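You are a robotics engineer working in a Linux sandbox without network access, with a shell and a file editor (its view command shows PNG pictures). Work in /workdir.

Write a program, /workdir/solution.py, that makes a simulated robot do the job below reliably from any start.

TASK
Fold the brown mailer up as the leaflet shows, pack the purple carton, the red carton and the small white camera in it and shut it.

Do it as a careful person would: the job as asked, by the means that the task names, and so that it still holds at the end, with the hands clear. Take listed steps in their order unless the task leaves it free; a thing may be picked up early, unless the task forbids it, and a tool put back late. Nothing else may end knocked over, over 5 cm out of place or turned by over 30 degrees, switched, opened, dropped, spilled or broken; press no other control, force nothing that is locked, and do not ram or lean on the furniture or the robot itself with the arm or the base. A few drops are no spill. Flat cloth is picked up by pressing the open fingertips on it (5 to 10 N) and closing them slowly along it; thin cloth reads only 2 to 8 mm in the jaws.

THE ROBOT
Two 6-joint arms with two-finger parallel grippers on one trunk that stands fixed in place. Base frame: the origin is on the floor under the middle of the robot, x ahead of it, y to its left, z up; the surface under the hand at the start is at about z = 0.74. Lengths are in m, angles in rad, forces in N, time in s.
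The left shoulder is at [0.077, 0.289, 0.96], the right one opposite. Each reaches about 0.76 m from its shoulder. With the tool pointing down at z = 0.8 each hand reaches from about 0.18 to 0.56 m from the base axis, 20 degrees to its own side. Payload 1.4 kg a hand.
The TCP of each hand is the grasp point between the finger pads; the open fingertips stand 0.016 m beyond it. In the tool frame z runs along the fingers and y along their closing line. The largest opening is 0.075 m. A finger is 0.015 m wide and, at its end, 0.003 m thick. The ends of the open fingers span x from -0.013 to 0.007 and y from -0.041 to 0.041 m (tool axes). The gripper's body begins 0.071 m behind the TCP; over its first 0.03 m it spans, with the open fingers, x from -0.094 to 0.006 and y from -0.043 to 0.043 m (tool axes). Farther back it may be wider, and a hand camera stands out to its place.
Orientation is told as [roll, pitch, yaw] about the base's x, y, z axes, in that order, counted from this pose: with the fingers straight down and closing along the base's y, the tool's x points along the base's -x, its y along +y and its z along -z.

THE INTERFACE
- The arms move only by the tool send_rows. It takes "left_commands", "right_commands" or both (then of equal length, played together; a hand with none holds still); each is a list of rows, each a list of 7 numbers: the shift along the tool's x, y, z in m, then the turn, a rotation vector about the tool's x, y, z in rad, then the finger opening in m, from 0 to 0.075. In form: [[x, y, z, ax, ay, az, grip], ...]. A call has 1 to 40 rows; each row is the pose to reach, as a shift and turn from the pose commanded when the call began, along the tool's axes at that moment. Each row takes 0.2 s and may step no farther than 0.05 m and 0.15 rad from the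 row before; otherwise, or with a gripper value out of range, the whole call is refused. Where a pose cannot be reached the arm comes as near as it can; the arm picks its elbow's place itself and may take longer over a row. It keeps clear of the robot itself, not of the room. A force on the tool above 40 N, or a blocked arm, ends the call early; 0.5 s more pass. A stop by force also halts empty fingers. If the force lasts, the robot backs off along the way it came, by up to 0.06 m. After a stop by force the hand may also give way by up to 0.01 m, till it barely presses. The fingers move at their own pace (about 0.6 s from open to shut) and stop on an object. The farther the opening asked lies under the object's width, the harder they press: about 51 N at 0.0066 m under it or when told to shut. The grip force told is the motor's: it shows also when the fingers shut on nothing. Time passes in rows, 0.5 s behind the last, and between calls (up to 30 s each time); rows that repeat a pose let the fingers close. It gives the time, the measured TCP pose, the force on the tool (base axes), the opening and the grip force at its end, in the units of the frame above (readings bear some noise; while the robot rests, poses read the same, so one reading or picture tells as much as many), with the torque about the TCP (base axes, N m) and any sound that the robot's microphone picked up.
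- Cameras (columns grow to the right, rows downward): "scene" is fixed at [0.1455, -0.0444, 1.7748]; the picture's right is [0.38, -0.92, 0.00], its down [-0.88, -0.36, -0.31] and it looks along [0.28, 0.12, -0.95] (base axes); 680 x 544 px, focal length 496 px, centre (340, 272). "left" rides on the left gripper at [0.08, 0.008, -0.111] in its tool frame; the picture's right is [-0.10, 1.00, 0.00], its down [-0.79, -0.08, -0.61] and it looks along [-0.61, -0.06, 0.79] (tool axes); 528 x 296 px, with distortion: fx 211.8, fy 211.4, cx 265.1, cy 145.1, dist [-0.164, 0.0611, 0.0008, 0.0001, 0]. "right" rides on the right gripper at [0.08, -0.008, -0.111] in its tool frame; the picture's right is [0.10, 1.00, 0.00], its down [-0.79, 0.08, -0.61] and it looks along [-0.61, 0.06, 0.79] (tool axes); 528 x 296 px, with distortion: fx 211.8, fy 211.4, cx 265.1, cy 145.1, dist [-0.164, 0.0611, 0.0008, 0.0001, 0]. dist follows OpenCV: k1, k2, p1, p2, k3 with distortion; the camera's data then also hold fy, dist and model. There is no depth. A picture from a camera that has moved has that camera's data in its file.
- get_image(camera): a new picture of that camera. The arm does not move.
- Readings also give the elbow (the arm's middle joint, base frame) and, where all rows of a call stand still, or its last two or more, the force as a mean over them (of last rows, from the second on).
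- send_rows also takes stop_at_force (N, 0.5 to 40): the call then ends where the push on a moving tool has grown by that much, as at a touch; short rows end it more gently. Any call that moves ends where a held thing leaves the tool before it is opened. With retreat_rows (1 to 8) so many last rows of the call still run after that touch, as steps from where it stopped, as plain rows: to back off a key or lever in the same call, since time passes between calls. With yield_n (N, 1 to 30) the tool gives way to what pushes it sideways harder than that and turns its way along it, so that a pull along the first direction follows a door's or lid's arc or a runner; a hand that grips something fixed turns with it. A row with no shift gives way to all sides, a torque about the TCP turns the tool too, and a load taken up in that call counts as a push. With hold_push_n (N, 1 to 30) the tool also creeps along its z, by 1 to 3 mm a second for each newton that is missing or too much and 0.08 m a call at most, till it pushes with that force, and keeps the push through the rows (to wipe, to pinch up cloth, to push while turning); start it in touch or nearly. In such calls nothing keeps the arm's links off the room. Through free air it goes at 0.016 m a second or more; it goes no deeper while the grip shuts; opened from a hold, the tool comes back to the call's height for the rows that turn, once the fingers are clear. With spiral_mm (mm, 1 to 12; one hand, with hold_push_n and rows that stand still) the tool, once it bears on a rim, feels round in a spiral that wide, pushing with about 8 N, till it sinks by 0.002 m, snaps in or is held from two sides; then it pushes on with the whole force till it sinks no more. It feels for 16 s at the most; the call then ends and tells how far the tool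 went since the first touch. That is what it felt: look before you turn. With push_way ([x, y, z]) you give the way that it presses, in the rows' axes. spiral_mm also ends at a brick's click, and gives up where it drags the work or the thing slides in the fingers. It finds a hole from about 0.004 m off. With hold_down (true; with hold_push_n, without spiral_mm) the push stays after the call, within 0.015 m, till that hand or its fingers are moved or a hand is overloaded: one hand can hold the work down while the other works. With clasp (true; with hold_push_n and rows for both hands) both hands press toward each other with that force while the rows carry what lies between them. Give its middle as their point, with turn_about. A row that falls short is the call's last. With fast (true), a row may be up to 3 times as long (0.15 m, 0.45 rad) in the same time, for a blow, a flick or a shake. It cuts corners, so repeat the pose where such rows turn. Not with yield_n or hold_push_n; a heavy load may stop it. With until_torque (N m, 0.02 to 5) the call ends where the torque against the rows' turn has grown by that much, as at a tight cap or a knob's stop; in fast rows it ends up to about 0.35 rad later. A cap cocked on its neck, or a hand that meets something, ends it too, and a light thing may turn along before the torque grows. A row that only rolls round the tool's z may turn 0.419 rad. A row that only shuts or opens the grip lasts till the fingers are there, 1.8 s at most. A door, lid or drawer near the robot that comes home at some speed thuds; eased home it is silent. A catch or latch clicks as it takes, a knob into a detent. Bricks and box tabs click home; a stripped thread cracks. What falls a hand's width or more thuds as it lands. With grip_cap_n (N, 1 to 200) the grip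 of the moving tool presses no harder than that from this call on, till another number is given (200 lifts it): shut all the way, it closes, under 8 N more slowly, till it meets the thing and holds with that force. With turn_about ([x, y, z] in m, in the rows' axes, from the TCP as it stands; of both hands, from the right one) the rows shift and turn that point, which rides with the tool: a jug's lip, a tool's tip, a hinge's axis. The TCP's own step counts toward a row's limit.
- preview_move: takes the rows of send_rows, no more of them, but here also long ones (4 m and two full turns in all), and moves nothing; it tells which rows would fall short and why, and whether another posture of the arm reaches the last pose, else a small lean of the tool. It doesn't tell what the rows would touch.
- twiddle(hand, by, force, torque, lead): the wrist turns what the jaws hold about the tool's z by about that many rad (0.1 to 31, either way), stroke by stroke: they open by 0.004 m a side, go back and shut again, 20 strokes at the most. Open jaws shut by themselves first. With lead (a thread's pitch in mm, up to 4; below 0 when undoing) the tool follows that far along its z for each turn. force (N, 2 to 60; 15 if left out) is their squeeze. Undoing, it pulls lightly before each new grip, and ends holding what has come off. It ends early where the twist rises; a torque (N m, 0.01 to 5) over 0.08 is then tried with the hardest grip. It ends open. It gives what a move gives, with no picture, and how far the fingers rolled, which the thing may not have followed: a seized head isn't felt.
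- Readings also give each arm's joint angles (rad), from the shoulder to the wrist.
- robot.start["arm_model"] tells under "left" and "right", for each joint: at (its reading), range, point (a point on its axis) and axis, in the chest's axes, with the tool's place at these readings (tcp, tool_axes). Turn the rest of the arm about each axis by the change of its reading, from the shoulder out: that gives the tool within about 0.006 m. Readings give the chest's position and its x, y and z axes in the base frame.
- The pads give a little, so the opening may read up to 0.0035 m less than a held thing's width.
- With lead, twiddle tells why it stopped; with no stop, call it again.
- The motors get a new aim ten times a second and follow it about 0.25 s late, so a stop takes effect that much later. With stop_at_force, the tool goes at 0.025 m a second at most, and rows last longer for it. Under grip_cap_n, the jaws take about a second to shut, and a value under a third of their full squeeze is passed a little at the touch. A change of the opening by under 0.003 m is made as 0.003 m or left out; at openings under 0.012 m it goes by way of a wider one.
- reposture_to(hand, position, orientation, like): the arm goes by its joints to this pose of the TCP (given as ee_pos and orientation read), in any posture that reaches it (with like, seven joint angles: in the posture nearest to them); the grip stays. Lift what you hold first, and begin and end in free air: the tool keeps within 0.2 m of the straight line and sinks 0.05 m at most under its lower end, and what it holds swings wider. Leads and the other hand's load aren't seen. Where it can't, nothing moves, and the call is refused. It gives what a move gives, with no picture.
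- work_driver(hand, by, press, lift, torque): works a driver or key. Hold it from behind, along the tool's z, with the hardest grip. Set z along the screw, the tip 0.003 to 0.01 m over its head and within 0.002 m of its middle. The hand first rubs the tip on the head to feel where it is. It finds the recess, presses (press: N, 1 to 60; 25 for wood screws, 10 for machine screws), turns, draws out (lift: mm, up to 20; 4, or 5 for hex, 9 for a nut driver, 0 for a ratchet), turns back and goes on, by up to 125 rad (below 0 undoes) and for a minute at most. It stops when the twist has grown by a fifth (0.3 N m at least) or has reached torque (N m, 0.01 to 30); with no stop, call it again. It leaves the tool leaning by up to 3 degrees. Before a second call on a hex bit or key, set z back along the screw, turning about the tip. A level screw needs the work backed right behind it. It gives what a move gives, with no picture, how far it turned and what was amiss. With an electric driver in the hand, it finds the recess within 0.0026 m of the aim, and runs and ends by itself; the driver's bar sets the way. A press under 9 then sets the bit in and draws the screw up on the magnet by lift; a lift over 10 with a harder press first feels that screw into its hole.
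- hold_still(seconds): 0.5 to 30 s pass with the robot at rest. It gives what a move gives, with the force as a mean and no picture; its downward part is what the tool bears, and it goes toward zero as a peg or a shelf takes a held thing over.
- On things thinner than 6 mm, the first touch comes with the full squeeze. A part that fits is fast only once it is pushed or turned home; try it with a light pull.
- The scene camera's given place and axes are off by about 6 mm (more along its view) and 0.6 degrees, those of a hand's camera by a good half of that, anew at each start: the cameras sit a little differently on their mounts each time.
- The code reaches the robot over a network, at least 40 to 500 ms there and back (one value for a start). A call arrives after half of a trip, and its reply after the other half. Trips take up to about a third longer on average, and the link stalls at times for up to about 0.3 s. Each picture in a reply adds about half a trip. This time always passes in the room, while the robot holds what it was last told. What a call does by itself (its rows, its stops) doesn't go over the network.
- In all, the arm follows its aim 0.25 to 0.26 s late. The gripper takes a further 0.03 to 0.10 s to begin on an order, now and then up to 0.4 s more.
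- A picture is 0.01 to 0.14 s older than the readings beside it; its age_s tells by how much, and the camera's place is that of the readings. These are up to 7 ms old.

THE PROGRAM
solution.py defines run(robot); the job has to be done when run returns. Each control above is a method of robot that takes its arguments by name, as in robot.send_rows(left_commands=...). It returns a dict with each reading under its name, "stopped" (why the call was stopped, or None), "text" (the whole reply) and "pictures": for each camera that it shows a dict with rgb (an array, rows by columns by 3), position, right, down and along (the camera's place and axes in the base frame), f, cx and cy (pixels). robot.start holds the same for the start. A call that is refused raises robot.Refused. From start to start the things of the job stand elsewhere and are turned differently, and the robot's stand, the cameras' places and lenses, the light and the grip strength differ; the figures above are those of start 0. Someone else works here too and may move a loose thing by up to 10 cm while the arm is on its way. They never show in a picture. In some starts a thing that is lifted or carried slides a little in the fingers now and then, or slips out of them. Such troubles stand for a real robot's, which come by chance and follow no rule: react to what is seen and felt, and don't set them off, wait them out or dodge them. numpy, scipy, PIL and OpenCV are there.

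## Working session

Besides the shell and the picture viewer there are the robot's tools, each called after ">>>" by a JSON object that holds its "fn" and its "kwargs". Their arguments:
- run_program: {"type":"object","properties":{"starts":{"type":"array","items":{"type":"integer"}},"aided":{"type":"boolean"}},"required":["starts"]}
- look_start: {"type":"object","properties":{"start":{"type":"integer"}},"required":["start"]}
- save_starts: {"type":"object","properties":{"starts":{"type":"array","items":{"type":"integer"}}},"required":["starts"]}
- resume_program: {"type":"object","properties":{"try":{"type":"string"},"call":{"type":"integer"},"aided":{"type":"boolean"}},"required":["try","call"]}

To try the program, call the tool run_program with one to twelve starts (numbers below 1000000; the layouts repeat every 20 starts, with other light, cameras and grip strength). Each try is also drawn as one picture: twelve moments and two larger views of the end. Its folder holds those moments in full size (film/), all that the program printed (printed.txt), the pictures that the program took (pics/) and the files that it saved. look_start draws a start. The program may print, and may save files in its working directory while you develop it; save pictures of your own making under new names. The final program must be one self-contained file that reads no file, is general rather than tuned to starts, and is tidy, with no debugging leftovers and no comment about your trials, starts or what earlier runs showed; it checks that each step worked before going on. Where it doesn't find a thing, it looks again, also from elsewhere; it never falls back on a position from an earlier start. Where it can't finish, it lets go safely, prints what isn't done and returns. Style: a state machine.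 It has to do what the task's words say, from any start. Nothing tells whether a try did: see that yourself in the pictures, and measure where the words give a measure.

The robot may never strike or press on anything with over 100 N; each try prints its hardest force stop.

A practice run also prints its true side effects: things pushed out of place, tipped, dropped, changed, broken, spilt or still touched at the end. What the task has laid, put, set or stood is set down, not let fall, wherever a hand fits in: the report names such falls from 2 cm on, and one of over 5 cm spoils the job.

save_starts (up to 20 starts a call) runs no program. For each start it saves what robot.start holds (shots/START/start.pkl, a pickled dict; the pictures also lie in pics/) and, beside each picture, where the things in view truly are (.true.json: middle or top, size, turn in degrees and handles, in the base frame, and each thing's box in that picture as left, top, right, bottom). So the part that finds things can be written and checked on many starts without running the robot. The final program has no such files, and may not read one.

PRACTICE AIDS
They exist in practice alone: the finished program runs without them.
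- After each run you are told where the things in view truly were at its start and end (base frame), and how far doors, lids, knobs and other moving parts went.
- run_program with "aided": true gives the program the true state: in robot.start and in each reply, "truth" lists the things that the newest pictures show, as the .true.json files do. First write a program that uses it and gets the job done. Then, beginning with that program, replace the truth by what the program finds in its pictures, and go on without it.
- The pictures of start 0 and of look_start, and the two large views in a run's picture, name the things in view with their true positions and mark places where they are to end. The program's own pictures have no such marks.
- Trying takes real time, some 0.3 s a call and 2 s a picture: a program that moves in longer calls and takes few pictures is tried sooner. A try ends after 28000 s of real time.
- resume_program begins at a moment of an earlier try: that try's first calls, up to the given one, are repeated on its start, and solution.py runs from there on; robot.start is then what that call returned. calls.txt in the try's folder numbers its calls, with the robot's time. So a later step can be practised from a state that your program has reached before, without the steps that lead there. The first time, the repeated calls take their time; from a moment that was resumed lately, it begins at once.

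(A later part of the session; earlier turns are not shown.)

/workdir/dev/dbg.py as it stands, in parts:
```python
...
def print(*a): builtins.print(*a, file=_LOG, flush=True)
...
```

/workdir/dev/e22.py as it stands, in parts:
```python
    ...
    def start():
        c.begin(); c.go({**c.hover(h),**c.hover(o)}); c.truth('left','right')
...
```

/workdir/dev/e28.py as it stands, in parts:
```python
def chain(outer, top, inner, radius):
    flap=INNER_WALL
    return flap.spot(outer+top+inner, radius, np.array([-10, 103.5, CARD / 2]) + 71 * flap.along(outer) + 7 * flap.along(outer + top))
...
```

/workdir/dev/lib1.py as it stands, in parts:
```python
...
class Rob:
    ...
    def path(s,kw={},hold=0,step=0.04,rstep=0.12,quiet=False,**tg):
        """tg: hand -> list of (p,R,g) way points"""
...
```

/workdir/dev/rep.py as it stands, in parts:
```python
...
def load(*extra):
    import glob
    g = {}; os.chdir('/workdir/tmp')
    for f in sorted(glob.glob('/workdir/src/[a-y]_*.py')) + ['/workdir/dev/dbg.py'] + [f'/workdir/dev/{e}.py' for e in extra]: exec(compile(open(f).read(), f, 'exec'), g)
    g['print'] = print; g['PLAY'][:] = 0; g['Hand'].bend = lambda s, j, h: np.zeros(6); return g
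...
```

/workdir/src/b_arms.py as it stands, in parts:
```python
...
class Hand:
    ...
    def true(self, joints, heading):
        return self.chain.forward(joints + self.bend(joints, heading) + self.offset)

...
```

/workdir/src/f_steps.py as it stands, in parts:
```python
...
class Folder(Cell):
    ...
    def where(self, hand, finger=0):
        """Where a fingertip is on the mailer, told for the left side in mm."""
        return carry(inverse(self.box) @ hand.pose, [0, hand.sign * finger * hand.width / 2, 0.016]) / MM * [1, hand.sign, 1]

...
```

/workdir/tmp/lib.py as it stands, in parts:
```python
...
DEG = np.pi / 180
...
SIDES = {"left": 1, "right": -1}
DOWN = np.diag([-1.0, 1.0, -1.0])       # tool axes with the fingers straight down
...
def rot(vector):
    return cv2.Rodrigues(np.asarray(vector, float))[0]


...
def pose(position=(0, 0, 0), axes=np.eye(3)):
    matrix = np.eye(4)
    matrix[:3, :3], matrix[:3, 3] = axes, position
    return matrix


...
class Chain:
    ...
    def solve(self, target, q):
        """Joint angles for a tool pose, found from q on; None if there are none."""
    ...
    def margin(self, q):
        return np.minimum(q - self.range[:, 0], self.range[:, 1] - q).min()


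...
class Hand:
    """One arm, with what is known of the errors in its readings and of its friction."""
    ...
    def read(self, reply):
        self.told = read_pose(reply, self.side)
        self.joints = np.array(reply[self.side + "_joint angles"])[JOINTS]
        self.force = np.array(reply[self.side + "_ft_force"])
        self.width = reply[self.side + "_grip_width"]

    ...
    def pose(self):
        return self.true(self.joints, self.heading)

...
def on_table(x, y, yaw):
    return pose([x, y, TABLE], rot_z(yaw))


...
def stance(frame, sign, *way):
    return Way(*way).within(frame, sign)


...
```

```bash
cd /workdir && sed -n 1,200p dev/rep.py | cut -c1-230
```

```text
"""Own physics replica with a mock of the robot's interface (no pictures)."""
import sys, os, pickle, mujoco, numpy as np, cv2
from scipy.spatial import ConvexHull
G = {}
for f in ('a_base', 'c_model'): exec(open(f'/workdir/src/{f}.py').read(), G)
globals().update({k: v for k, v in G.items() if not k.startswith('__')})
ST = pickle.load(open('/workdir/shots/0/start.pkl', 'rb'))
KP = np.array([80, 80, 80, 10, 10, 10.]); FR = np.array([0.005, 0.014, 0.010, 0.008, 0.008, 0.009])
def S(a): return ' '.join('%.5f' % x for x in np.ravel(a))
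def quat(R): return Rotation.from_matrix(R).as_quat()[[3, 0, 1, 2]]
def boxpts(x, y, z): return np.array([[a, b, c] for a in x for b in y for c in z], float)
def cyl(c, ax, r, h):
    ax = unit(ax); a = unit(np.cross(ax, [.3, .5, .8])); b = np.cross(ax, a)
    return np.array([np.array(c) + s * h * ax + r * (np.cos(t) * a + np.sin(t) * b) for s in (1, -1) for t in np.arange(10) * np.pi / 5])
def fsec(z, x0): t = 3 + (16 - z) * 22 / 84; return [(6.5 if z < 10 else 5.5, 0, z), (6.5 if z < 10 else 5.5, t, z), (x0, 0, z), (x0, min(t, 3 + (16 - z) * .12), z)]
FING = [np.array(fsec(16, -5) + fsec(0, -12)), np.array(fsec(0, -12) + fsec(-8, -27) + fsec(-38, -55) + fsec(-58, -94) + fsec(-68, -94))]
BODY = {'rail': boxpts((-94, 6), (-43, 43), (-85, -70)), 'cyl': cyl((-44, 0, -141), (0, 0, 1), 31, 56), 'cam': boxpts((72, 102), (-20, 20), (-136, -106)), 'brk': boxpts((-14, 80), (-12, 12), (-140, -125))}
from scipy.optimize import nnls
def hulldist(A, B):
    c = A.mean(0); M = np.zeros((5, len(A) + len(B))); M[:3, :len(A)] = (A - c).T; M[:3, len(A):] = (c - B).T; M[3, :len(A)] = 10; M[4, len(A):] = 10
    return nnls(M, np.array([0, 0, 0, 10., 10]), maxiter=500)[1]
class Refused(Exception): pass
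class Rep:
    Refused = Refused
    def __init__(s, box=(.35, .03, 0), angles={}, k=1.4, mu=.36, muc=.4, items=None, earbase=True, yt=-.358, xt=.353):
        s.meshes = {}; s.col = {}; s.ch = {h: Chain(ST['arm_model'][h], np.array([0, 0, .96])) for h in SIDES}
        def geom(name, pts, col, extra=''):
            s.meshes[name] = np.array(pts); s.col[name] = col; return f'<geom name="{name}" type="mesh" mesh="{name}" {extra}/>'
        def panel(n):
            par, pt, ax, o = PANELS[n]; o = o.copy(); c = o.mean(0)
            if n == 'front': o = o[[0, 1, 2, -1]]
            if par: o[:2] += np.cross(ax, [0, 0, 1])[:2] * -.0004
            L = np.linalg.norm(o[1] - o[0]); kk = k * L
            j = '<freejoint name="box"/>' if not par else f'<joint name="{n}" pos="{S(pt)}" axis="{S(ax)}" stiffness="{kk}" frictionloss="{kk * 10 * DEG}" damping="{kk * .02}" armature="1e-4" range="-2.0 {2.44 if n in ("front", "b
            g = geom(n, [[*p, z] for p in o for z in (0, CARD * MM)], (110, 160, 205), f'density="190" friction="{muc}" contype="2" conaffinity="7"')
            return f'<body name="{n}">{j}{g}' + ''.join(panel(m) for m in PANELS if PANELS[m][0] == n) + '</body>'
        def arm(h):
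            ch = s.ch[h]; x = ''; T = ch.tool; P = ch.points; A = ch.axes; rob = 'contype="4" conaffinity="7" mass="0" friction="1" priority="2"'; c = h[0].upper()
            for i, m in enumerate((.5, 1.2, 1., .45, .4, .7)):
                com = (P[i] + P[i + 1]) / 2 if i < 5 else carry(T, [-.03, 0, -.1])
                x += f'<body name="{h}{i}" gravcomp="1"><inertial pos="{S(com)}" mass="{m}" diaginertia="{S([m * .002] * 3)}"/><joint name="{h}{i}" pos="{S(P[i])}" axis="{S(A[i])}" armature="{.03 if i < 3 else .004}" frictionloss=
                if i == 2: x += geom(c + 'fore', cyl((P[2] + P[3]) / 2 + [0, 0, .03], P[3] - P[2], .035, .13), (230, 230, 230), rob)
                if i == 3: x += geom(c + 'j4', cyl(P[3], A[3], .032, .035), (90, 90, 90), rob) + geom(c + 'j5', cyl(P[4] + unit(P[4] - P[5]) * [1, 1, 0] * .03, A[4], .03, .03), (90, 90, 90), rob)
            for n, p in BODY.items(): x += geom(c + n, carry(T, p * MM), (70, 70, 70), rob)
            for sg in (1, -1):
                x += f'<body name="{h}f{sg}" gravcomp="1"><inertial pos="{S(T[:3, 3])}" mass=".05" diaginertia="1e-5 1e-5 1e-5"/><joint name="{h}f{sg}" type="slide" axis="{S(T[:3, 1] * sg)}" range="0 .0375" armature=".3" damping="
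                x += ''.join(geom(f'{c}{"tip" if i == 0 else "fin"}{"+" if sg * SIDES[h] > 0 else "-"}', carry(T, p * [1, sg, 1] * MM), (60, 60, 60) if i else (40, 40, 120), rob) for i, p in enumerate(FING)) + '</body>'
            return x + '</body>' * 6
        st = 'contype="1" conaffinity="6"'
        w = f'<geom name="table" type="plane" size="2 2 .1" pos="0 0 .74" friction="{mu}" priority="1" {st}/>' + geom('shelf', boxpts((-.075, .17), (-.44, .44), (.8, .855)), (120, 120, 120), st)
        w += geom('shirts', boxpts((xt - .115, xt + .115), (yt - .095, yt + .095), (.74, .782)), (60, 60, 200), st) + geom('bottles', boxpts((xt + .127, xt + .215), (yt - .043, yt + .103), (.74, .824)), (90, 160, 90), st)
        w += geom('tray', boxpts((xt - .123, xt + .123), (yt + .677, yt + .94), (.74, .775)), (40, 80, 120), st) + geom('teal', boxpts((xt - .06, xt + .08), (yt + .72, yt + .9), (.74, .84)), (130, 130, 20), st)
        w += geom('leaflet', np.array([[xt + a, yt + b, c] for a, c in ((.28, .74), (.43, .995), (.43, .74)) for b in (.51, .94)]), (220, 220, 220), st)
        for n, (p, sz) in (items or {}).items():
            w += f'<body name="{n}" pos="{S([p[0], p[1], TABLE + sz[2] / 2])}" euler="0 0 {p[2]}"><freejoint/>' + geom(n, boxpts(*[(-a / 2, a / 2) for a in sz]), (160, 60, 160), 'contype="2" conaffinity="7" mass=".04" friction=".5
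        w += panel('base') + arm('left') + arm('right')
        act = ''.join(f'<position joint="{h}{i}" kp="{KP[i]}" kv="{KP[i] * .07}"/>' for h in SIDES for i in range(6)) + ''.join(f'<position joint="{h}f1" kp="15000" forcerange="-100 100"/>' for h in SIDES)
        eq = ''.join(f'<joint joint1="{h}f1" joint2="{h}f-1" solref=".004 1" solimp=".99 .999 .001"/>' for h in SIDES)
        ex = ''.join(f'<exclude body1="{h}{a}" body2="{h}{b}"/>' for h in SIDES for a, b in [(2, 5), (3, 5), ('f1', 'f-1'), (3, 'f1'), (3, 'f-1')])
        ex += ''.join(f'<exclude body1="base" body2="{h} {e} ear"/>' for h in SIDES for e in ('front', 'back') if not earbase)
        ex += ''.join(f'<exclude body1="{h} outer" body2="{h} inner"/>' for h in SIDES)
        ms = ''.join(f'<mesh name="{n}" vertex="{S(p)}"/>' for n, p in s.meshes.items())
        s.m = m = mujoco.MjModel.from_xml_string(f'<mujoco><compiler angle="radian"/><option timestep=".002" integrator="implicitfast" cone="elliptic" impratio="10"/><default><geom solref=".005 1" solimp=".98 .995 .0005"/></defaul
        s.d = d = mujoco.MjData(m); s.names = [n for n in PANELS if n != 'base']; s.qa = np.array([m.joint(n).qposadr[0] for n in s.names])
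        s.ja = {h: np.array([m.joint(f'{h}{i}').qposadr[0] for i in range(6)]) for h in SIDES}
        d.joint('box').qpos = [box[0], box[1], TABLE, *quat(rot_z(box[2] * DEG))]
        a = np.array([angles.get(n, angles.get(n.split(' ', 1)[-1], 0)) for n in s.names]) * DEG; d.qpos[s.qa] = a; m.qpos_spring[s.qa] = a - np.clip(a, -9 * DEG, 9 * DEG)
        s.q = {h: s.ch[h].at.copy() for h in SIDES}; s.cmd = {h: s.ch[h].tool.copy() for h in SIDES}; s.g = {h: .075 for h in SIDES}; s.gn = dict(s.g); s.err = {h: np.eye(4) for h in SIDES}
        for h in SIDES:
            for sg in (1, -1): d.joint(f'{h}f{sg}').qpos = .0375
        s.y0 = np.array([25 if 'ear' in n else 19 for n in s.names]) * DEG; s.u = np.zeros(12); s.cons = {}; s.gaps = {}; s.peak = np.zeros((2, len(s.names))); s.latched = set(); s.frames = []; s.hull = {n: ConvexHull(p) for n, p 
        for h in SIDES:
            s.cmd[h] = pose([.27, SIDES[h] * .26, 1.0], DOWN); s.q[h] = s.ch[h].solve(s.cmd[h], s.ch[h].at); d.qpos[s.ja[h]] = s.q[h] - s.ch[h].at
        s.u = np.r_[[d.qpos[s.ja[h]] for h in SIDES]].ravel(); s.run(.1); s.start = dict(s.reply(), arm_model=ST['arm_model']); s.clear()
    def near(s):
        m = s.m
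        if not hasattr(s, 'pairs'):
            L, R, T = [[n for n in s.meshes if f(n)] for f in (lambda n: n[0] == 'L', lambda n: n[0] == 'R', lambda n: n in ('shelf', 'shirts', 'bottles', 'tray', 'teal', 'leaflet'))]
            s.pairs = [(a, b, .025 if any(x[1:] in ('j4', 'j5', 'fore') for x in (a, b)) else .010) for a in L for b in R] + [(a, b, .012) for a in L + R for b in T]
            s.pid = np.array([(m.geom(a).id, m.geom(b).id) for a, b, _ in s.pairs]); s.d2 = mujoco.MjData(m); s.arm = [n for n in L + R if n[1:4] != 'tip']
        s.d2.qpos[:] = s.d.qpos
        for h in SIDES: s.d2.qpos[s.ja[h]] = s.q[h] - s.ch[h].at
        mujoco.mj_kinematics(m, s.d2); a, b = s.pid.T
        for d in (s.d, s.d2):
            P = {}
            for i in np.nonzero(np.linalg.norm(d.geom_xpos[a] - d.geom_xpos[b], axis=1) < m.geom_rbound[a] + m.geom_rbound[b] + .025)[0]:
                x, y, lim = s.pairs[i]
                if d is s.d2 and y[0] != 'R' and y != 'shelf': continue
                for n in (x, y):
                    if n not in P: P[n] = s.pts(n, d); P[n] = (P[n], P[n].min(0), P[n].max(0))
                if max((P[x][1] - P[y][2]).max(), (P[y][1] - P[x][2]).max()) > lim: continue
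                g = hulldist(P[x][0], P[y][0]); key = x + '~' + y
                if g < lim: s.gaps[key] = min(s.gaps.get(key, 99), g * 1000)
        for n in s.arm:
            g = s.pts(n)[:, 2].min() - TABLE
            if g < (.004 if 'fin' in n else .012): s.gaps[n + '~table'] = min(s.gaps.get(n + '~table', 99), g * 1000)
    def pts(s, n, d=None):
        b = (d or s.d).body(s.m.geom(n).bodyid[0]); return s.meshes[n] @ b.xmat.reshape(3, 3).T + b.xpos
    def clear(s): s.cons = {}; s.gaps = {}; s.peak[:] = s.d.qpos[s.qa]
    def run(s, dur, q0=None):
        m, d = s.m, s.d; n = int(round(dur / .02)); q1 = np.r_[[s.q[h] - s.ch[h].at for h in SIDES]].ravel(); f = np.zeros(6)
        for i in range(n):
            s.u += .13 * ((q1 if q0 is None else q0 + (q1 - q0) * (i + 1) / n) - s.u); d.ctrl[:12] = s.u
            for j, h in enumerate(SIDES): s.gn[h] += np.clip(s.g[h] - s.gn[h], -.0025, .0025); d.ctrl[12 + j] = s.gn[h] / 2
            mujoco.mj_step(m, d, 10); a = d.qpos[s.qa]; p = m.qpos_spring[s.qa]
            p = np.clip(p, np.where(a > s.y0, np.maximum(.565 * (a - s.y0), 0), a - 41 * DEG), a + 41 * DEG)
            for h in SIDES:
                ix = [s.names.index(f'{h} {x}') for x in ('outer', 'top', 'inner')]
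                if abs(a[ix[0]] / DEG - 90) < 8 and abs(a[ix].sum() / DEG - 270) < 6: s.latched.add(h)
                if h in s.latched: p[ix] = np.pi / 2; m.jnt_stiffness[[m.joint(s.names[k]).id for k in ix]] = 1.5
            m.qpos_spring[s.qa] = p; s.peak = np.array([np.minimum(s.peak[0], a), np.maximum(s.peak[1], a)])
            if i % 10 == 9: s.near()
            if i % 2 == 0:
                for k in range(d.ncon):
                    g1, g2 = d.contact.geom[k]
                    if g1 == 0 and m.geom_contype[g2] == 2: continue
                    mujoco.mj_contactForce(m, d, k, f)
                    if f[0] > .15: key = '/'.join(sorted((m.geom(g1).name, m.geom(g2).name))); s.cons[key] = max(s.cons.get(key, 0), f[0])
    def reply(s):
        r = dict(stopped=None, t=s.d.time, text='')
        for h in SIDES:
            ch = s.ch[h]; q = s.d.qpos[s.ja[h]] + ch.at; T, J = ch.jacobian(q); F = -np.linalg.solve(J.T, KP * (s.q[h] - q))
            r.update({h + '_ee_pos': T[:3, 3], h + '_orientation': Rotation.from_matrix(T[:3, :3] @ DOWN).as_euler('xyz'), h + '_joint angles': np.insert(q, 2, 0), h + '_ft_force': F[:3], h + '_grip_width': 2 * s.d.joint(h + 'f1')
        return r
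    def send_rows(s, left_commands=None, right_commands=None, **kw):
        rows = {h: r for h, r in (('left', left_commands), ('right', right_commands)) if r}; c0 = dict(s.cmd)
        if 'grip_cap_n' in kw:
            for h in rows: s.m.actuator_forcerange[12 + list(SIDES).index(h)] = np.array([-2, 2]) * min(50, kw['grip_cap_n'])
        for i in range(len(next(iter(rows.values())))):
            q0 = np.r_[[s.q[h] - s.ch[h].at for h in SIDES]].ravel()
            for h, r in rows.items(): s.cmd[h] = c0[h] @ nudge(np.array(r[i][:6])); s.q[h] = s.ch[h].solve(s.cmd[h], s.q[h]); s.g[h] = r[i][6]
            s.run(.2, q0)
        s.run(.6); return s.reply()
    def reposture_to(s, hand, position, orientation):
        s.cmd[hand] = pose(position, Rotation.from_euler('xyz', orientation).as_matrix() @ DOWN); s.q[hand] = s.ch[hand].solve(s.cmd[hand], s.q[hand]); s.run(.4); return s.reply()
    def hold_still(s, seconds): s.run(seconds); return s.reply()
    def base(s): b = s.d.body('base'); return pose(b.xpos, b.xmat.reshape(3, 3))
    def angles(s): return dict(zip(s.names, s.d.qpos[s.qa] / DEG))
    def report(s):
        sh = lambda n: n.replace('left ', 'l').replace('right ', 'r').replace('front ear', 'FE').replace('back ear', 'BE')
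        B = s.base(); rv = rotvec(B[:3, :3]) / DEG; a = s.d.qpos[s.qa] / DEG; lo, hi = s.peak / DEG
        t = ' '.join(f'{sh(n)}={x:.0f}' + (f'[{l:.0f}..{u:.0f}]' if max(u - x, x - l) > 4 and (u - x > 4 and x - l > 4 or True) else '') for n, x, l, u in zip(s.names, a, lo, hi) if u - l > 2)
        t = f'    box {B[0, 3] * 1000:.0f} {B[1, 3] * 1000:.0f} z{(B[2, 3] - TABLE) * 1000:.0f} yaw {rv[2]:.0f} | {t} | ' + ' '.join(f'{sh(k)}:{v:.0f}' for k, v in s.cons.items() if not (k[1:4] == 'tip' and k.endswith('/base') and
        s.clear(); return t
    def draw(s, az, el, size=330, span=.42, at=(0, 0, .08)):
        az, el = az * DEG, el * DEG; f = -np.array([np.cos(el) * np.cos(az), np.cos(el) * np.sin(az), np.sin(el)]); r = unit(np.cross(f, [0, 0, 1.])); dn = np.cross(f, r)
        c = s.base()[:3, 3] * [1, 1, 0] + [0, 0, TABLE] + at; im = np.full((size, size, 3), 245, np.uint8); zb = np.full((size, size), 1e9); X, Y = np.meshgrid(np.arange(size), np.arange(size))
        for n, p in s.meshes.items():
            if n in ('shelf', 'leaflet', 'teal') and el < 60 * DEG: continue
            b = s.d.body(s.m.geom(n).bodyid[0]); R = b.xmat.reshape(3, 3); V = (p @ R.T + b.xpos - c) @ np.array([r, dn, f]).T * size / span + [size / 2, size / 2, 0]
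            for tri, eq in zip(s.hull[n].simplices, s.hull[n].equations):
                N = np.array([r, dn, f]) @ R @ eq[:3]
                if N[2] > -1e-3: continue
                mk = np.zeros((size, size), np.uint8); cv2.fillConvexPoly(mk, np.round(V[tri, :2]).astype(np.int32), 1); ys, xs = np.nonzero(mk)
                z = np.clip(V[tri[0], 2] - (N[0] * (xs - V[tri[0], 0]) + N[1] * (ys - V[tri[0], 1])) / N[2], V[tri, 2].min(), V[tri, 2].max()); ok = z < zb[ys, xs]
                zb[ys[ok], xs[ok]] = z[ok]; im[ys[ok], xs[ok]] = np.clip(np.array(s.col[n]) * (.8 + .45 * N @ [-.45, -.6, -.5]) + 15, 0, 255)
        e = cv2.Laplacian(np.minimum(zb, 600).astype(np.float32), cv2.CV_32F); im[e > 2.5] = 0
        return im
    def snap(s, *views, tag='', **kw):
        for v in views or ((200, 35),): im = s.draw(*v, **kw); cv2.putText(im, tag, (3, 12), 0, .45, (200, 0, 0)); s.frames.append(im)
    def save(s, cols=4):
        if s.frames:
            fr = s.frames + [s.frames[0] * 0] * (-len(s.frames) % cols); cv2.imwrite('/workdir/tmp/a.png', np.vstack([np.hstack(fr[i:i + cols]) for i in range(0, len(fr), cols)]))
def load(*extra):
    import glob
    g = {}; os.chdir('/workdir/tmp')
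    for f in sorted(glob.glob('/workdir/src/[a-y]_*.py')) + ['/workdir/dev/dbg.py'] + [f'/workdir/dev/{e}.py' for e in extra]: exec(compile(open(f).read(), f, 'exec'), g)
    g['print'] = print; g['PLAY'][:] = 0; g['Hand'].bend = lambda s, j, h: np.zeros(6); return g
def one(a):
    import io, contextlib, traceback
    i, spec = a; out = io.StringIO()
    with contextlib.redirect_stdout(out):
        g = load(sys.argv[1]); su = dict(g.get('SETUP', {})); b = list(su.get('box', (.355, .03, 0)))
        for kv in spec.split(','):
            if '=' not in kv: b[1] = float(kv)
            elif kv[:2] == 'x=': b[0] = float(kv[2:])
            elif kv[:4] == 'yaw=': b[2] = float(kv[4:])
            elif kv[0].isupper(): g[kv.split('=')[0]] = eval(kv.split('=')[1])
            else: su[kv.split('=')[0]] = eval(kv.split('=')[1].replace(';', ','))
        su.update(box=b); su.setdefault('yt', b[1] - .39); r = Rep(**su); print('==', spec)
        try: g['run'](r)
        except (g['Trouble'], AssertionError) as e: print('TROUBLE', e, [f.lineno for f in traceback.extract_tb(e.__traceback__) if 'src/f' in f.filename or 'dev/r' in f.filename][1:])
        finally:
            if i == 0: r.save(g.get('COLS', 4))
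if __name__ == '__main__':
    with multiprocessing.Pool(2) as p:
        for o in p.imap(one, list(enumerate(sys.argv[2:] or ['0.04']))): print(o, end='')
```

```bash
cd /workdir && python3 - <<'E'
import json,glob,numpy as np
for s in range(20):
    T={}
    for f in glob.glob(f'shots/{s}/pics/*.true.json'):
        for t in json.load(open(f))['things']:
            if 'mailer ' in t['name']: continue
            T[(t['name'],tuple(t.get('centre',t.get('top'))))]=t
    def one(n):
        r=[t for (k,_),t in T.items() if k==n]; return '%4d %4d %3d'%(r[0]['centre'][0]*1000,r[0]['centre'][1]*1000,(r[0]['yaw']+180)%180-90) if r else '      -      '
    b=[(round(c[0]*1000),round(c[1]*1000)) for (k,c),t in T.items() if 'bottle' in k]
    oth=sorted({k for (k,c) in T if k not in('brown mailer','purple carton','red carton','small white camera') and 'bottle' not in k})
    print('%2d M'%s,one('brown mailer'),'| P',one('purple carton'),'| R',one('red carton'),'| C',one('small white camera'),'| b',sorted(b,key=lambda p:-p[1])[:3], oth if s<2 else '')
E
```

```text
 0 M  294   17  -2 | P  467 -181 -18 | R  598 -184  19 | C  474  261  19 | b [] []
 1 M  402  128   4 | P  520  -95   0 | R  621  -86  16 | C  539  371 -10 | b [(495, -286)] ['folded red t-shirt', 'folded yellow t-shirt']
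 2 M  278   34  -6 | P  461 -183  -7 | R  568 -168 -14 | C  470  239  15 | b [(445, -328), (445, -386), (503, -386)] 
 3 M  386  123  -2 | P  508  -96  -4 | R  643  -93  -7 | C  534  343   1 | b [(495, -170), (495, -228)] 
 4 M  253   78  -4 | P  454 -128  17 | R  616 -132   1 | C  466  305   1 | b [(445, -220)] 
 5 M  325  -16   7 | P  483 -228 -13 | R  621 -241   7 | C  533  232   3 | b [(495, -320)] 
 6 M  330  -51   2 | P  459 -269   9 | R  619 -279  -5 | C  496  179   4 | b [(445, -370)] 
 7 M  314   -9 -14 | P  520 -245   0 | R  638 -212  -4 | C  527  215  -3 | b [] 
 8 M  334   50   0 | P  536 -157   4 | R  661 -133 -28 | C  477  287  -5 | b [] 
 9 M  437  -40   6 | P  578 -237   4 | R  672 -231   2 | C  602  203  32 | b [] 
10 M  421   22  -1 | P  520 -195   0 | R  671 -187  -2 | C  561  281  17 | b [(495, -270)] 
11 M  369    2  -2 | P  495 -225   4 | R  634 -232 -29 | C  483  225   5 | b [(495, -320)] 
12 M  276   34 -11 | P  470 -195   0 | R  577 -168 -22 | C  454  241   0 | b [(445, -328), (445, -386), (503, -386)] 
13 M  321    4  -3 | P  470 -195   0 | R  610 -164  23 | C  448  221  -5 | b [(445, -270), (503, -270), (445, -328)] 
14 M  259   11   2 | P  479 -221 -16 | R  624 -238 -19 | C  429  212  15 | b [(445, -320), (503, -320), (445, -378)] 
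15 M  322   50   7 | P  524 -128  13 | R  654 -136   9 | C  489  300  10 | b [(495, -220)] 
16 M  357   79  -1 | P  481 -140  14 | R  599 -141  14 | C  500  323  -9 | b [(445, -278), (445, -336), (503, -336)] 
17 M  340   60  -9 | P  474 -170   3 | R  587 -169   4 | C  489  290 -20 | b [(445, -328), (445, -386), (503, -386)] 
18 M  331   48 -13 | P  534 -193   5 | R  655 -176  34 | C  554  250 -34 | b [] 
19 M  269   58  17 | P  475 -112  25 | R  609 -111  -6 | C  472  323  -9 | b [(445, -278), (445, -336), (503, -336)] 
```

```bash
cd /workdir && cat dev/q.sh; cat > /tmp/t.py <<'E'
exec(open('/workdir/tmp/lib.py').read())
import pickle,sys; sys.path.insert(0,'/workdir/dev'); from layouts import L
ST=pickle.load(open('/workdir/shots/0/start.pkl','rb'))
H={s:Hand(s,ST) for s in SIDES}
def ok(h,T):
    q=h.chain.solve(T,h.chain.solve(pose([.35,h.sign*.2,.85],rot([0,-.4,0])@DOWN),h.chain.at)); return q is not None and h.chain.margin(q)>.06
def minp(h,x,y,yaw,z,du=0):
    F=on_table(x,y,yaw*DEG)
    return next((p for p in range(0,80,2) if all(ok(h,stance(F,h.sign,(du,0,zz),(p,0,0),50)[0]) for zz in z)),-1)
for s,T in L.items():
    o='%2d'%s
    for n,h in (('purple carton','right'),('red carton','right'),('small white camera','left')):
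        t=T[n]; yaw=(t['yaw']+180)%180-90; o+='  %s %d %d'%(n[0],minp(H[h],*t['centre'][:2],yaw,(4,40)),minp(H[h],*t['centre'][:2],yaw,(4,40),-.015*1000))
    y=T['brown mailer']['centre'][1]
    print(o,' | box y %.2f'%y,minp(H['right'],.4,y-.033,0,(5,110)),minp(H['left'],.4,y+.033,0,(10,110)))
E
cat src/[a-y]_*.py > tmp/lib.py; python3 /tmp/t.py
```

```text
#!/bin/bash
# static queries: dev/q.sh <<EOF ... (st.py preloaded)
cd /workdir; (echo "import sys; sys.path.insert(0,'/workdir/dev'); from st import *"; cat) > tmp/q_$$.py; python3 tmp/q_$$.py; rm tmp/q_$$.py
 0  p 0 0  r 16 12  s 0 0  | box y 0.02 0 0
 1  p 4 0  r 26 22  s 0 0  | box y 0.13 14 0
 2  p 0 0  r 10 6  s 0 0  | box y 0.03 0 0
 3  p 2 0  r 32 30  s 0 0  | box y 0.12 12 0
 4  p 0 0  r 22 20  s 0 0  | box y 0.08 2 0
 5  p 0 0  r 18 14  s 0 0  | box y -0.02 0 0
 6  p 0 0  r 18 14  s 0 0  | box y -0.05 0 0
 7  p 0 0  r 22 20  s 0 0  | box y -0.01 0 0
 8  p 4 0  r 40 36  s 0 0  | box y 0.05 0 0
 9  p 8 6  r 30 26  s 16 14  | box y -0.04 0 0
10  p 0 0  r 32 28  s 4 0  | box y 0.02 0 0
11  p 0 0  r 24 20  s 0 0  | box y 0.00 0 0
12  p 0 0  r 12 8  s 0 0  | box y 0.03 0 0
13  p 0 0  r 18 16  s 0 0  | box y 0.00 0 0
14  p 0 0  r 20 16  s 0 0  | box y 0.01 0 0
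15  p 2 0  r 30 26  s 0 0  | box y 0.05 0 0
16  p 0 0  r 18 14  s 0 0  | box y 0.08 2 0
17  p 0 0  r 14 10  s 0 0  | box y 0.06 0 0
18  p 0 0  r 30 26  s 2 0  | box y 0.05 0 0
19  p 0 0  r 22 20  s 0 0  | box y 0.06 0 0
```

```bash
cd /workdir
grep -n 'j = .<freejoint' dev/rep.py | cut -c200-520; python3 - <<'E'
p='dev/rep.py'; s=open(p).read()
s=s.replace('L = np.linalg.norm(o[1] - o[0]); kk = k * L','L = np.linalg.norm(o[1] - o[0]); kk = k * L; s.my[n] = k * L')
s=s.replace('s.meshes = {}; s.col = {};','s.my = {}; s.meshes = {}; s.col = {};')
s=s.replace('frictionloss="{kk * 10 * DEG}"','frictionloss="{kk * .1}"')
s=s.replace("d.qpos[s.qa] = a; m.qpos_spring[s.qa] = a - np.clip(a, -9 * DEG, 9 * DEG)","d.qpos[s.qa] = a; m.qpos_spring[s.qa] = a * .9; s.My = np.array([s.my[n] for n in s.names]); s.top = np.where(a > 0, a * .9 / .565 + 19 * DEG, 0); s.jid = [m.joint(n).id for n in s.names]")
s=s.replace("s.y0 = np.array([25 if 'ear' in n else 19 for n in s.names]) * DEG","s.y0 = 19 * DEG")
s=s.replace("""a - 41 * DEG), a + 41 * DEG)
""","""a - 41 * DEG), a + 41 * DEG)
            s.top = np.maximum(s.top, a); m.jnt_stiffness[s.jid] = .9 * s.My / np.maximum(15 * DEG, s.top - np.maximum(.565 * (s.top - s.y0), 0))
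""")
s=s.replace("m.jnt_stiffness[[m.joint(s.names[k]).id for k in ix]] = 1.5","m.jnt_stiffness[[m.joint(s.names[k]).id for k in ix]] = 4")
s=s.replace("mu=.36, muc=.4","mu=.45, muc=.4").replace('mass="0" friction="1" priority="2"','mass="0" friction=".65" priority="2"')
open(p,'w').write(s)
E
grep -o 'range="-2.0[^/]*/' dev/rep.py; cat dev/st.py | cut -c1-200
```

```text
e="-2.0 {2.44 if n in ("front", "back") else 3.1}" solreffriction=".004 1" solimpfriction=".999 .9999 .001"/>'
range="-2.0 {2.44 if n in ("front", "back") else 3.1}" solreffriction=".004 1" solimpfriction=".999 .9999 .001"/
"""Static clearance checks: from st import *;  clear(y, L=(tip,angles,opening,finger,push), R=..., angles={})"""
import sys; sys.path.insert(0, '/workdir/dev')
from rep import *
import rep as _r
g = _r.load(); stance = g['stance']
CH = {h: Chain(ST['arm_model'][h], np.array([0, 0, .96])) for h in SIDES}
def parts(h, q, w):
    ch = CH[h]; P, A, T = ch.points, ch.axes, ch.tool; L = ch.links(q); tool = L[-1] @ T
    o = {'fore': carry(L[2], cyl((P[2] + P[3]) / 2 + [0, 0, .03], P[3] - P[2], .035, .13)), 'j4': carry(L[3], cyl(P[3], A[3], .032, .035)), 'j5': carry(L[3], cyl(P[4] + unit(P[4] - P[5]) * [1, 1, 0] *
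    for n, p in BODY.items(): o[n] = carry(tool, p * MM)
    for sg in (1, -1): o['fin' + ('+' if sg * SIDES[h] > 0 else '-')] = carry(tool, (FING[1] * MM + [0, w / 2, 0]) * [1, sg, 1])
    return o
def ik(h, box, st):
    T, w, push = stance(box, SIDES[h], *st); ch = CH[h]
    q = ch.solve(pose([.3, SIDES[h] * .2, .93], DOWN), ch.at); T0 = ch.forward(q); d = gap(T0, T)
    for f in (.34, .67, 1):
        q = ch.solve(T0 @ nudge(d * f), q)
        if q is None: return None
    qc = q + ch.jacobian(q)[1].T @ push / (KP / 1.1)
    return q, qc, w
def room(y, xt):
    yt = y - .39
    return {'shelf': boxpts((-.075, .17), (-.44, .44), (.8, .855)), 'shirts': boxpts((xt - .115, xt + .115), (yt - .095, yt + .095), (.74, .782)), 'bottles': boxpts((xt + .127, xt + .215), (yt - .043,
            'tray': boxpts((xt - .123, xt + .123), (yt + .677, yt + .94), (.74, .775)), 'teal': boxpts((xt - .06, xt + .08), (yt + .72, yt + .9), (.74, .84)), 'leaflet': np.array([[xt + a, yt + b, c] 
def dist(A, B, cut=.06):
    d = max((A.min(0) - B.max(0)).max(), (B.min(0) - A.max(0)).max())
    return d if d > cut else hulldist(A, B)
def clear(y, L=None, R=None, angles=None, x=.369, xt=.303, skip=()):
    """Smallest spare margin in mm (joint margin counts 200 mm/rad over 0.06) and what sets it."""
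    box = on_table(x, y, 0); S = {}; res = []
    for h, st in (('left', L), ('right', R)):
        if st is None: continue
        s = ik(h, box, st)
        if s is None: return -99, h + ' no IK'
        q, qc, w = s; m = np.minimum(q - CH[h].range[:, 0], CH[h].range[:, 1] - q); res.append(((m.min() - .06) * 200, f'{h[0]} j{m.argmin() + 1}'))
        S[h] = (parts(h, q, w), parts(h, qc, w)); obs = room(y, xt)
        if angles is not None:
            F = panel_frames(box, {n: angles.get(n, angles.get(n.split(' ', 1)[-1], 0)) for n in PANELS})
            obs.update({n: carry(F[n], [[*p, z] for p in PANELS[n][3] for z in (0, CARD * MM)]) for n in PANELS if n not in skip})
        for a, A in S[h][0].items():
            if 'fin' not in a: res.append((A[:, 2].min() * 1000 - 750, f'{h[0]}{a}~table'))
            res += [(dist(A, B) * 1000 - (8 if b not in PANELS else 2), f'{h[0]}{a}~{b}') for b, B in obs.items()]
    if len(S) == 2:
        for k in (0, 1):
            res += [(dist(A, B) * 1000 - (25 if {a, b} & {'j4', 'j5', 'fore'} else 10), f'l{a}~r{b}') for a, A in S['left'][k].items() for b, B in S['right'][k].items()]
    m, n = min(res); return round(m), n
def show(tag, ys=(-.055, .04, .135), **k): print(tag, *['%4d %-16s' % clear(y, **k) for y in ys])
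```

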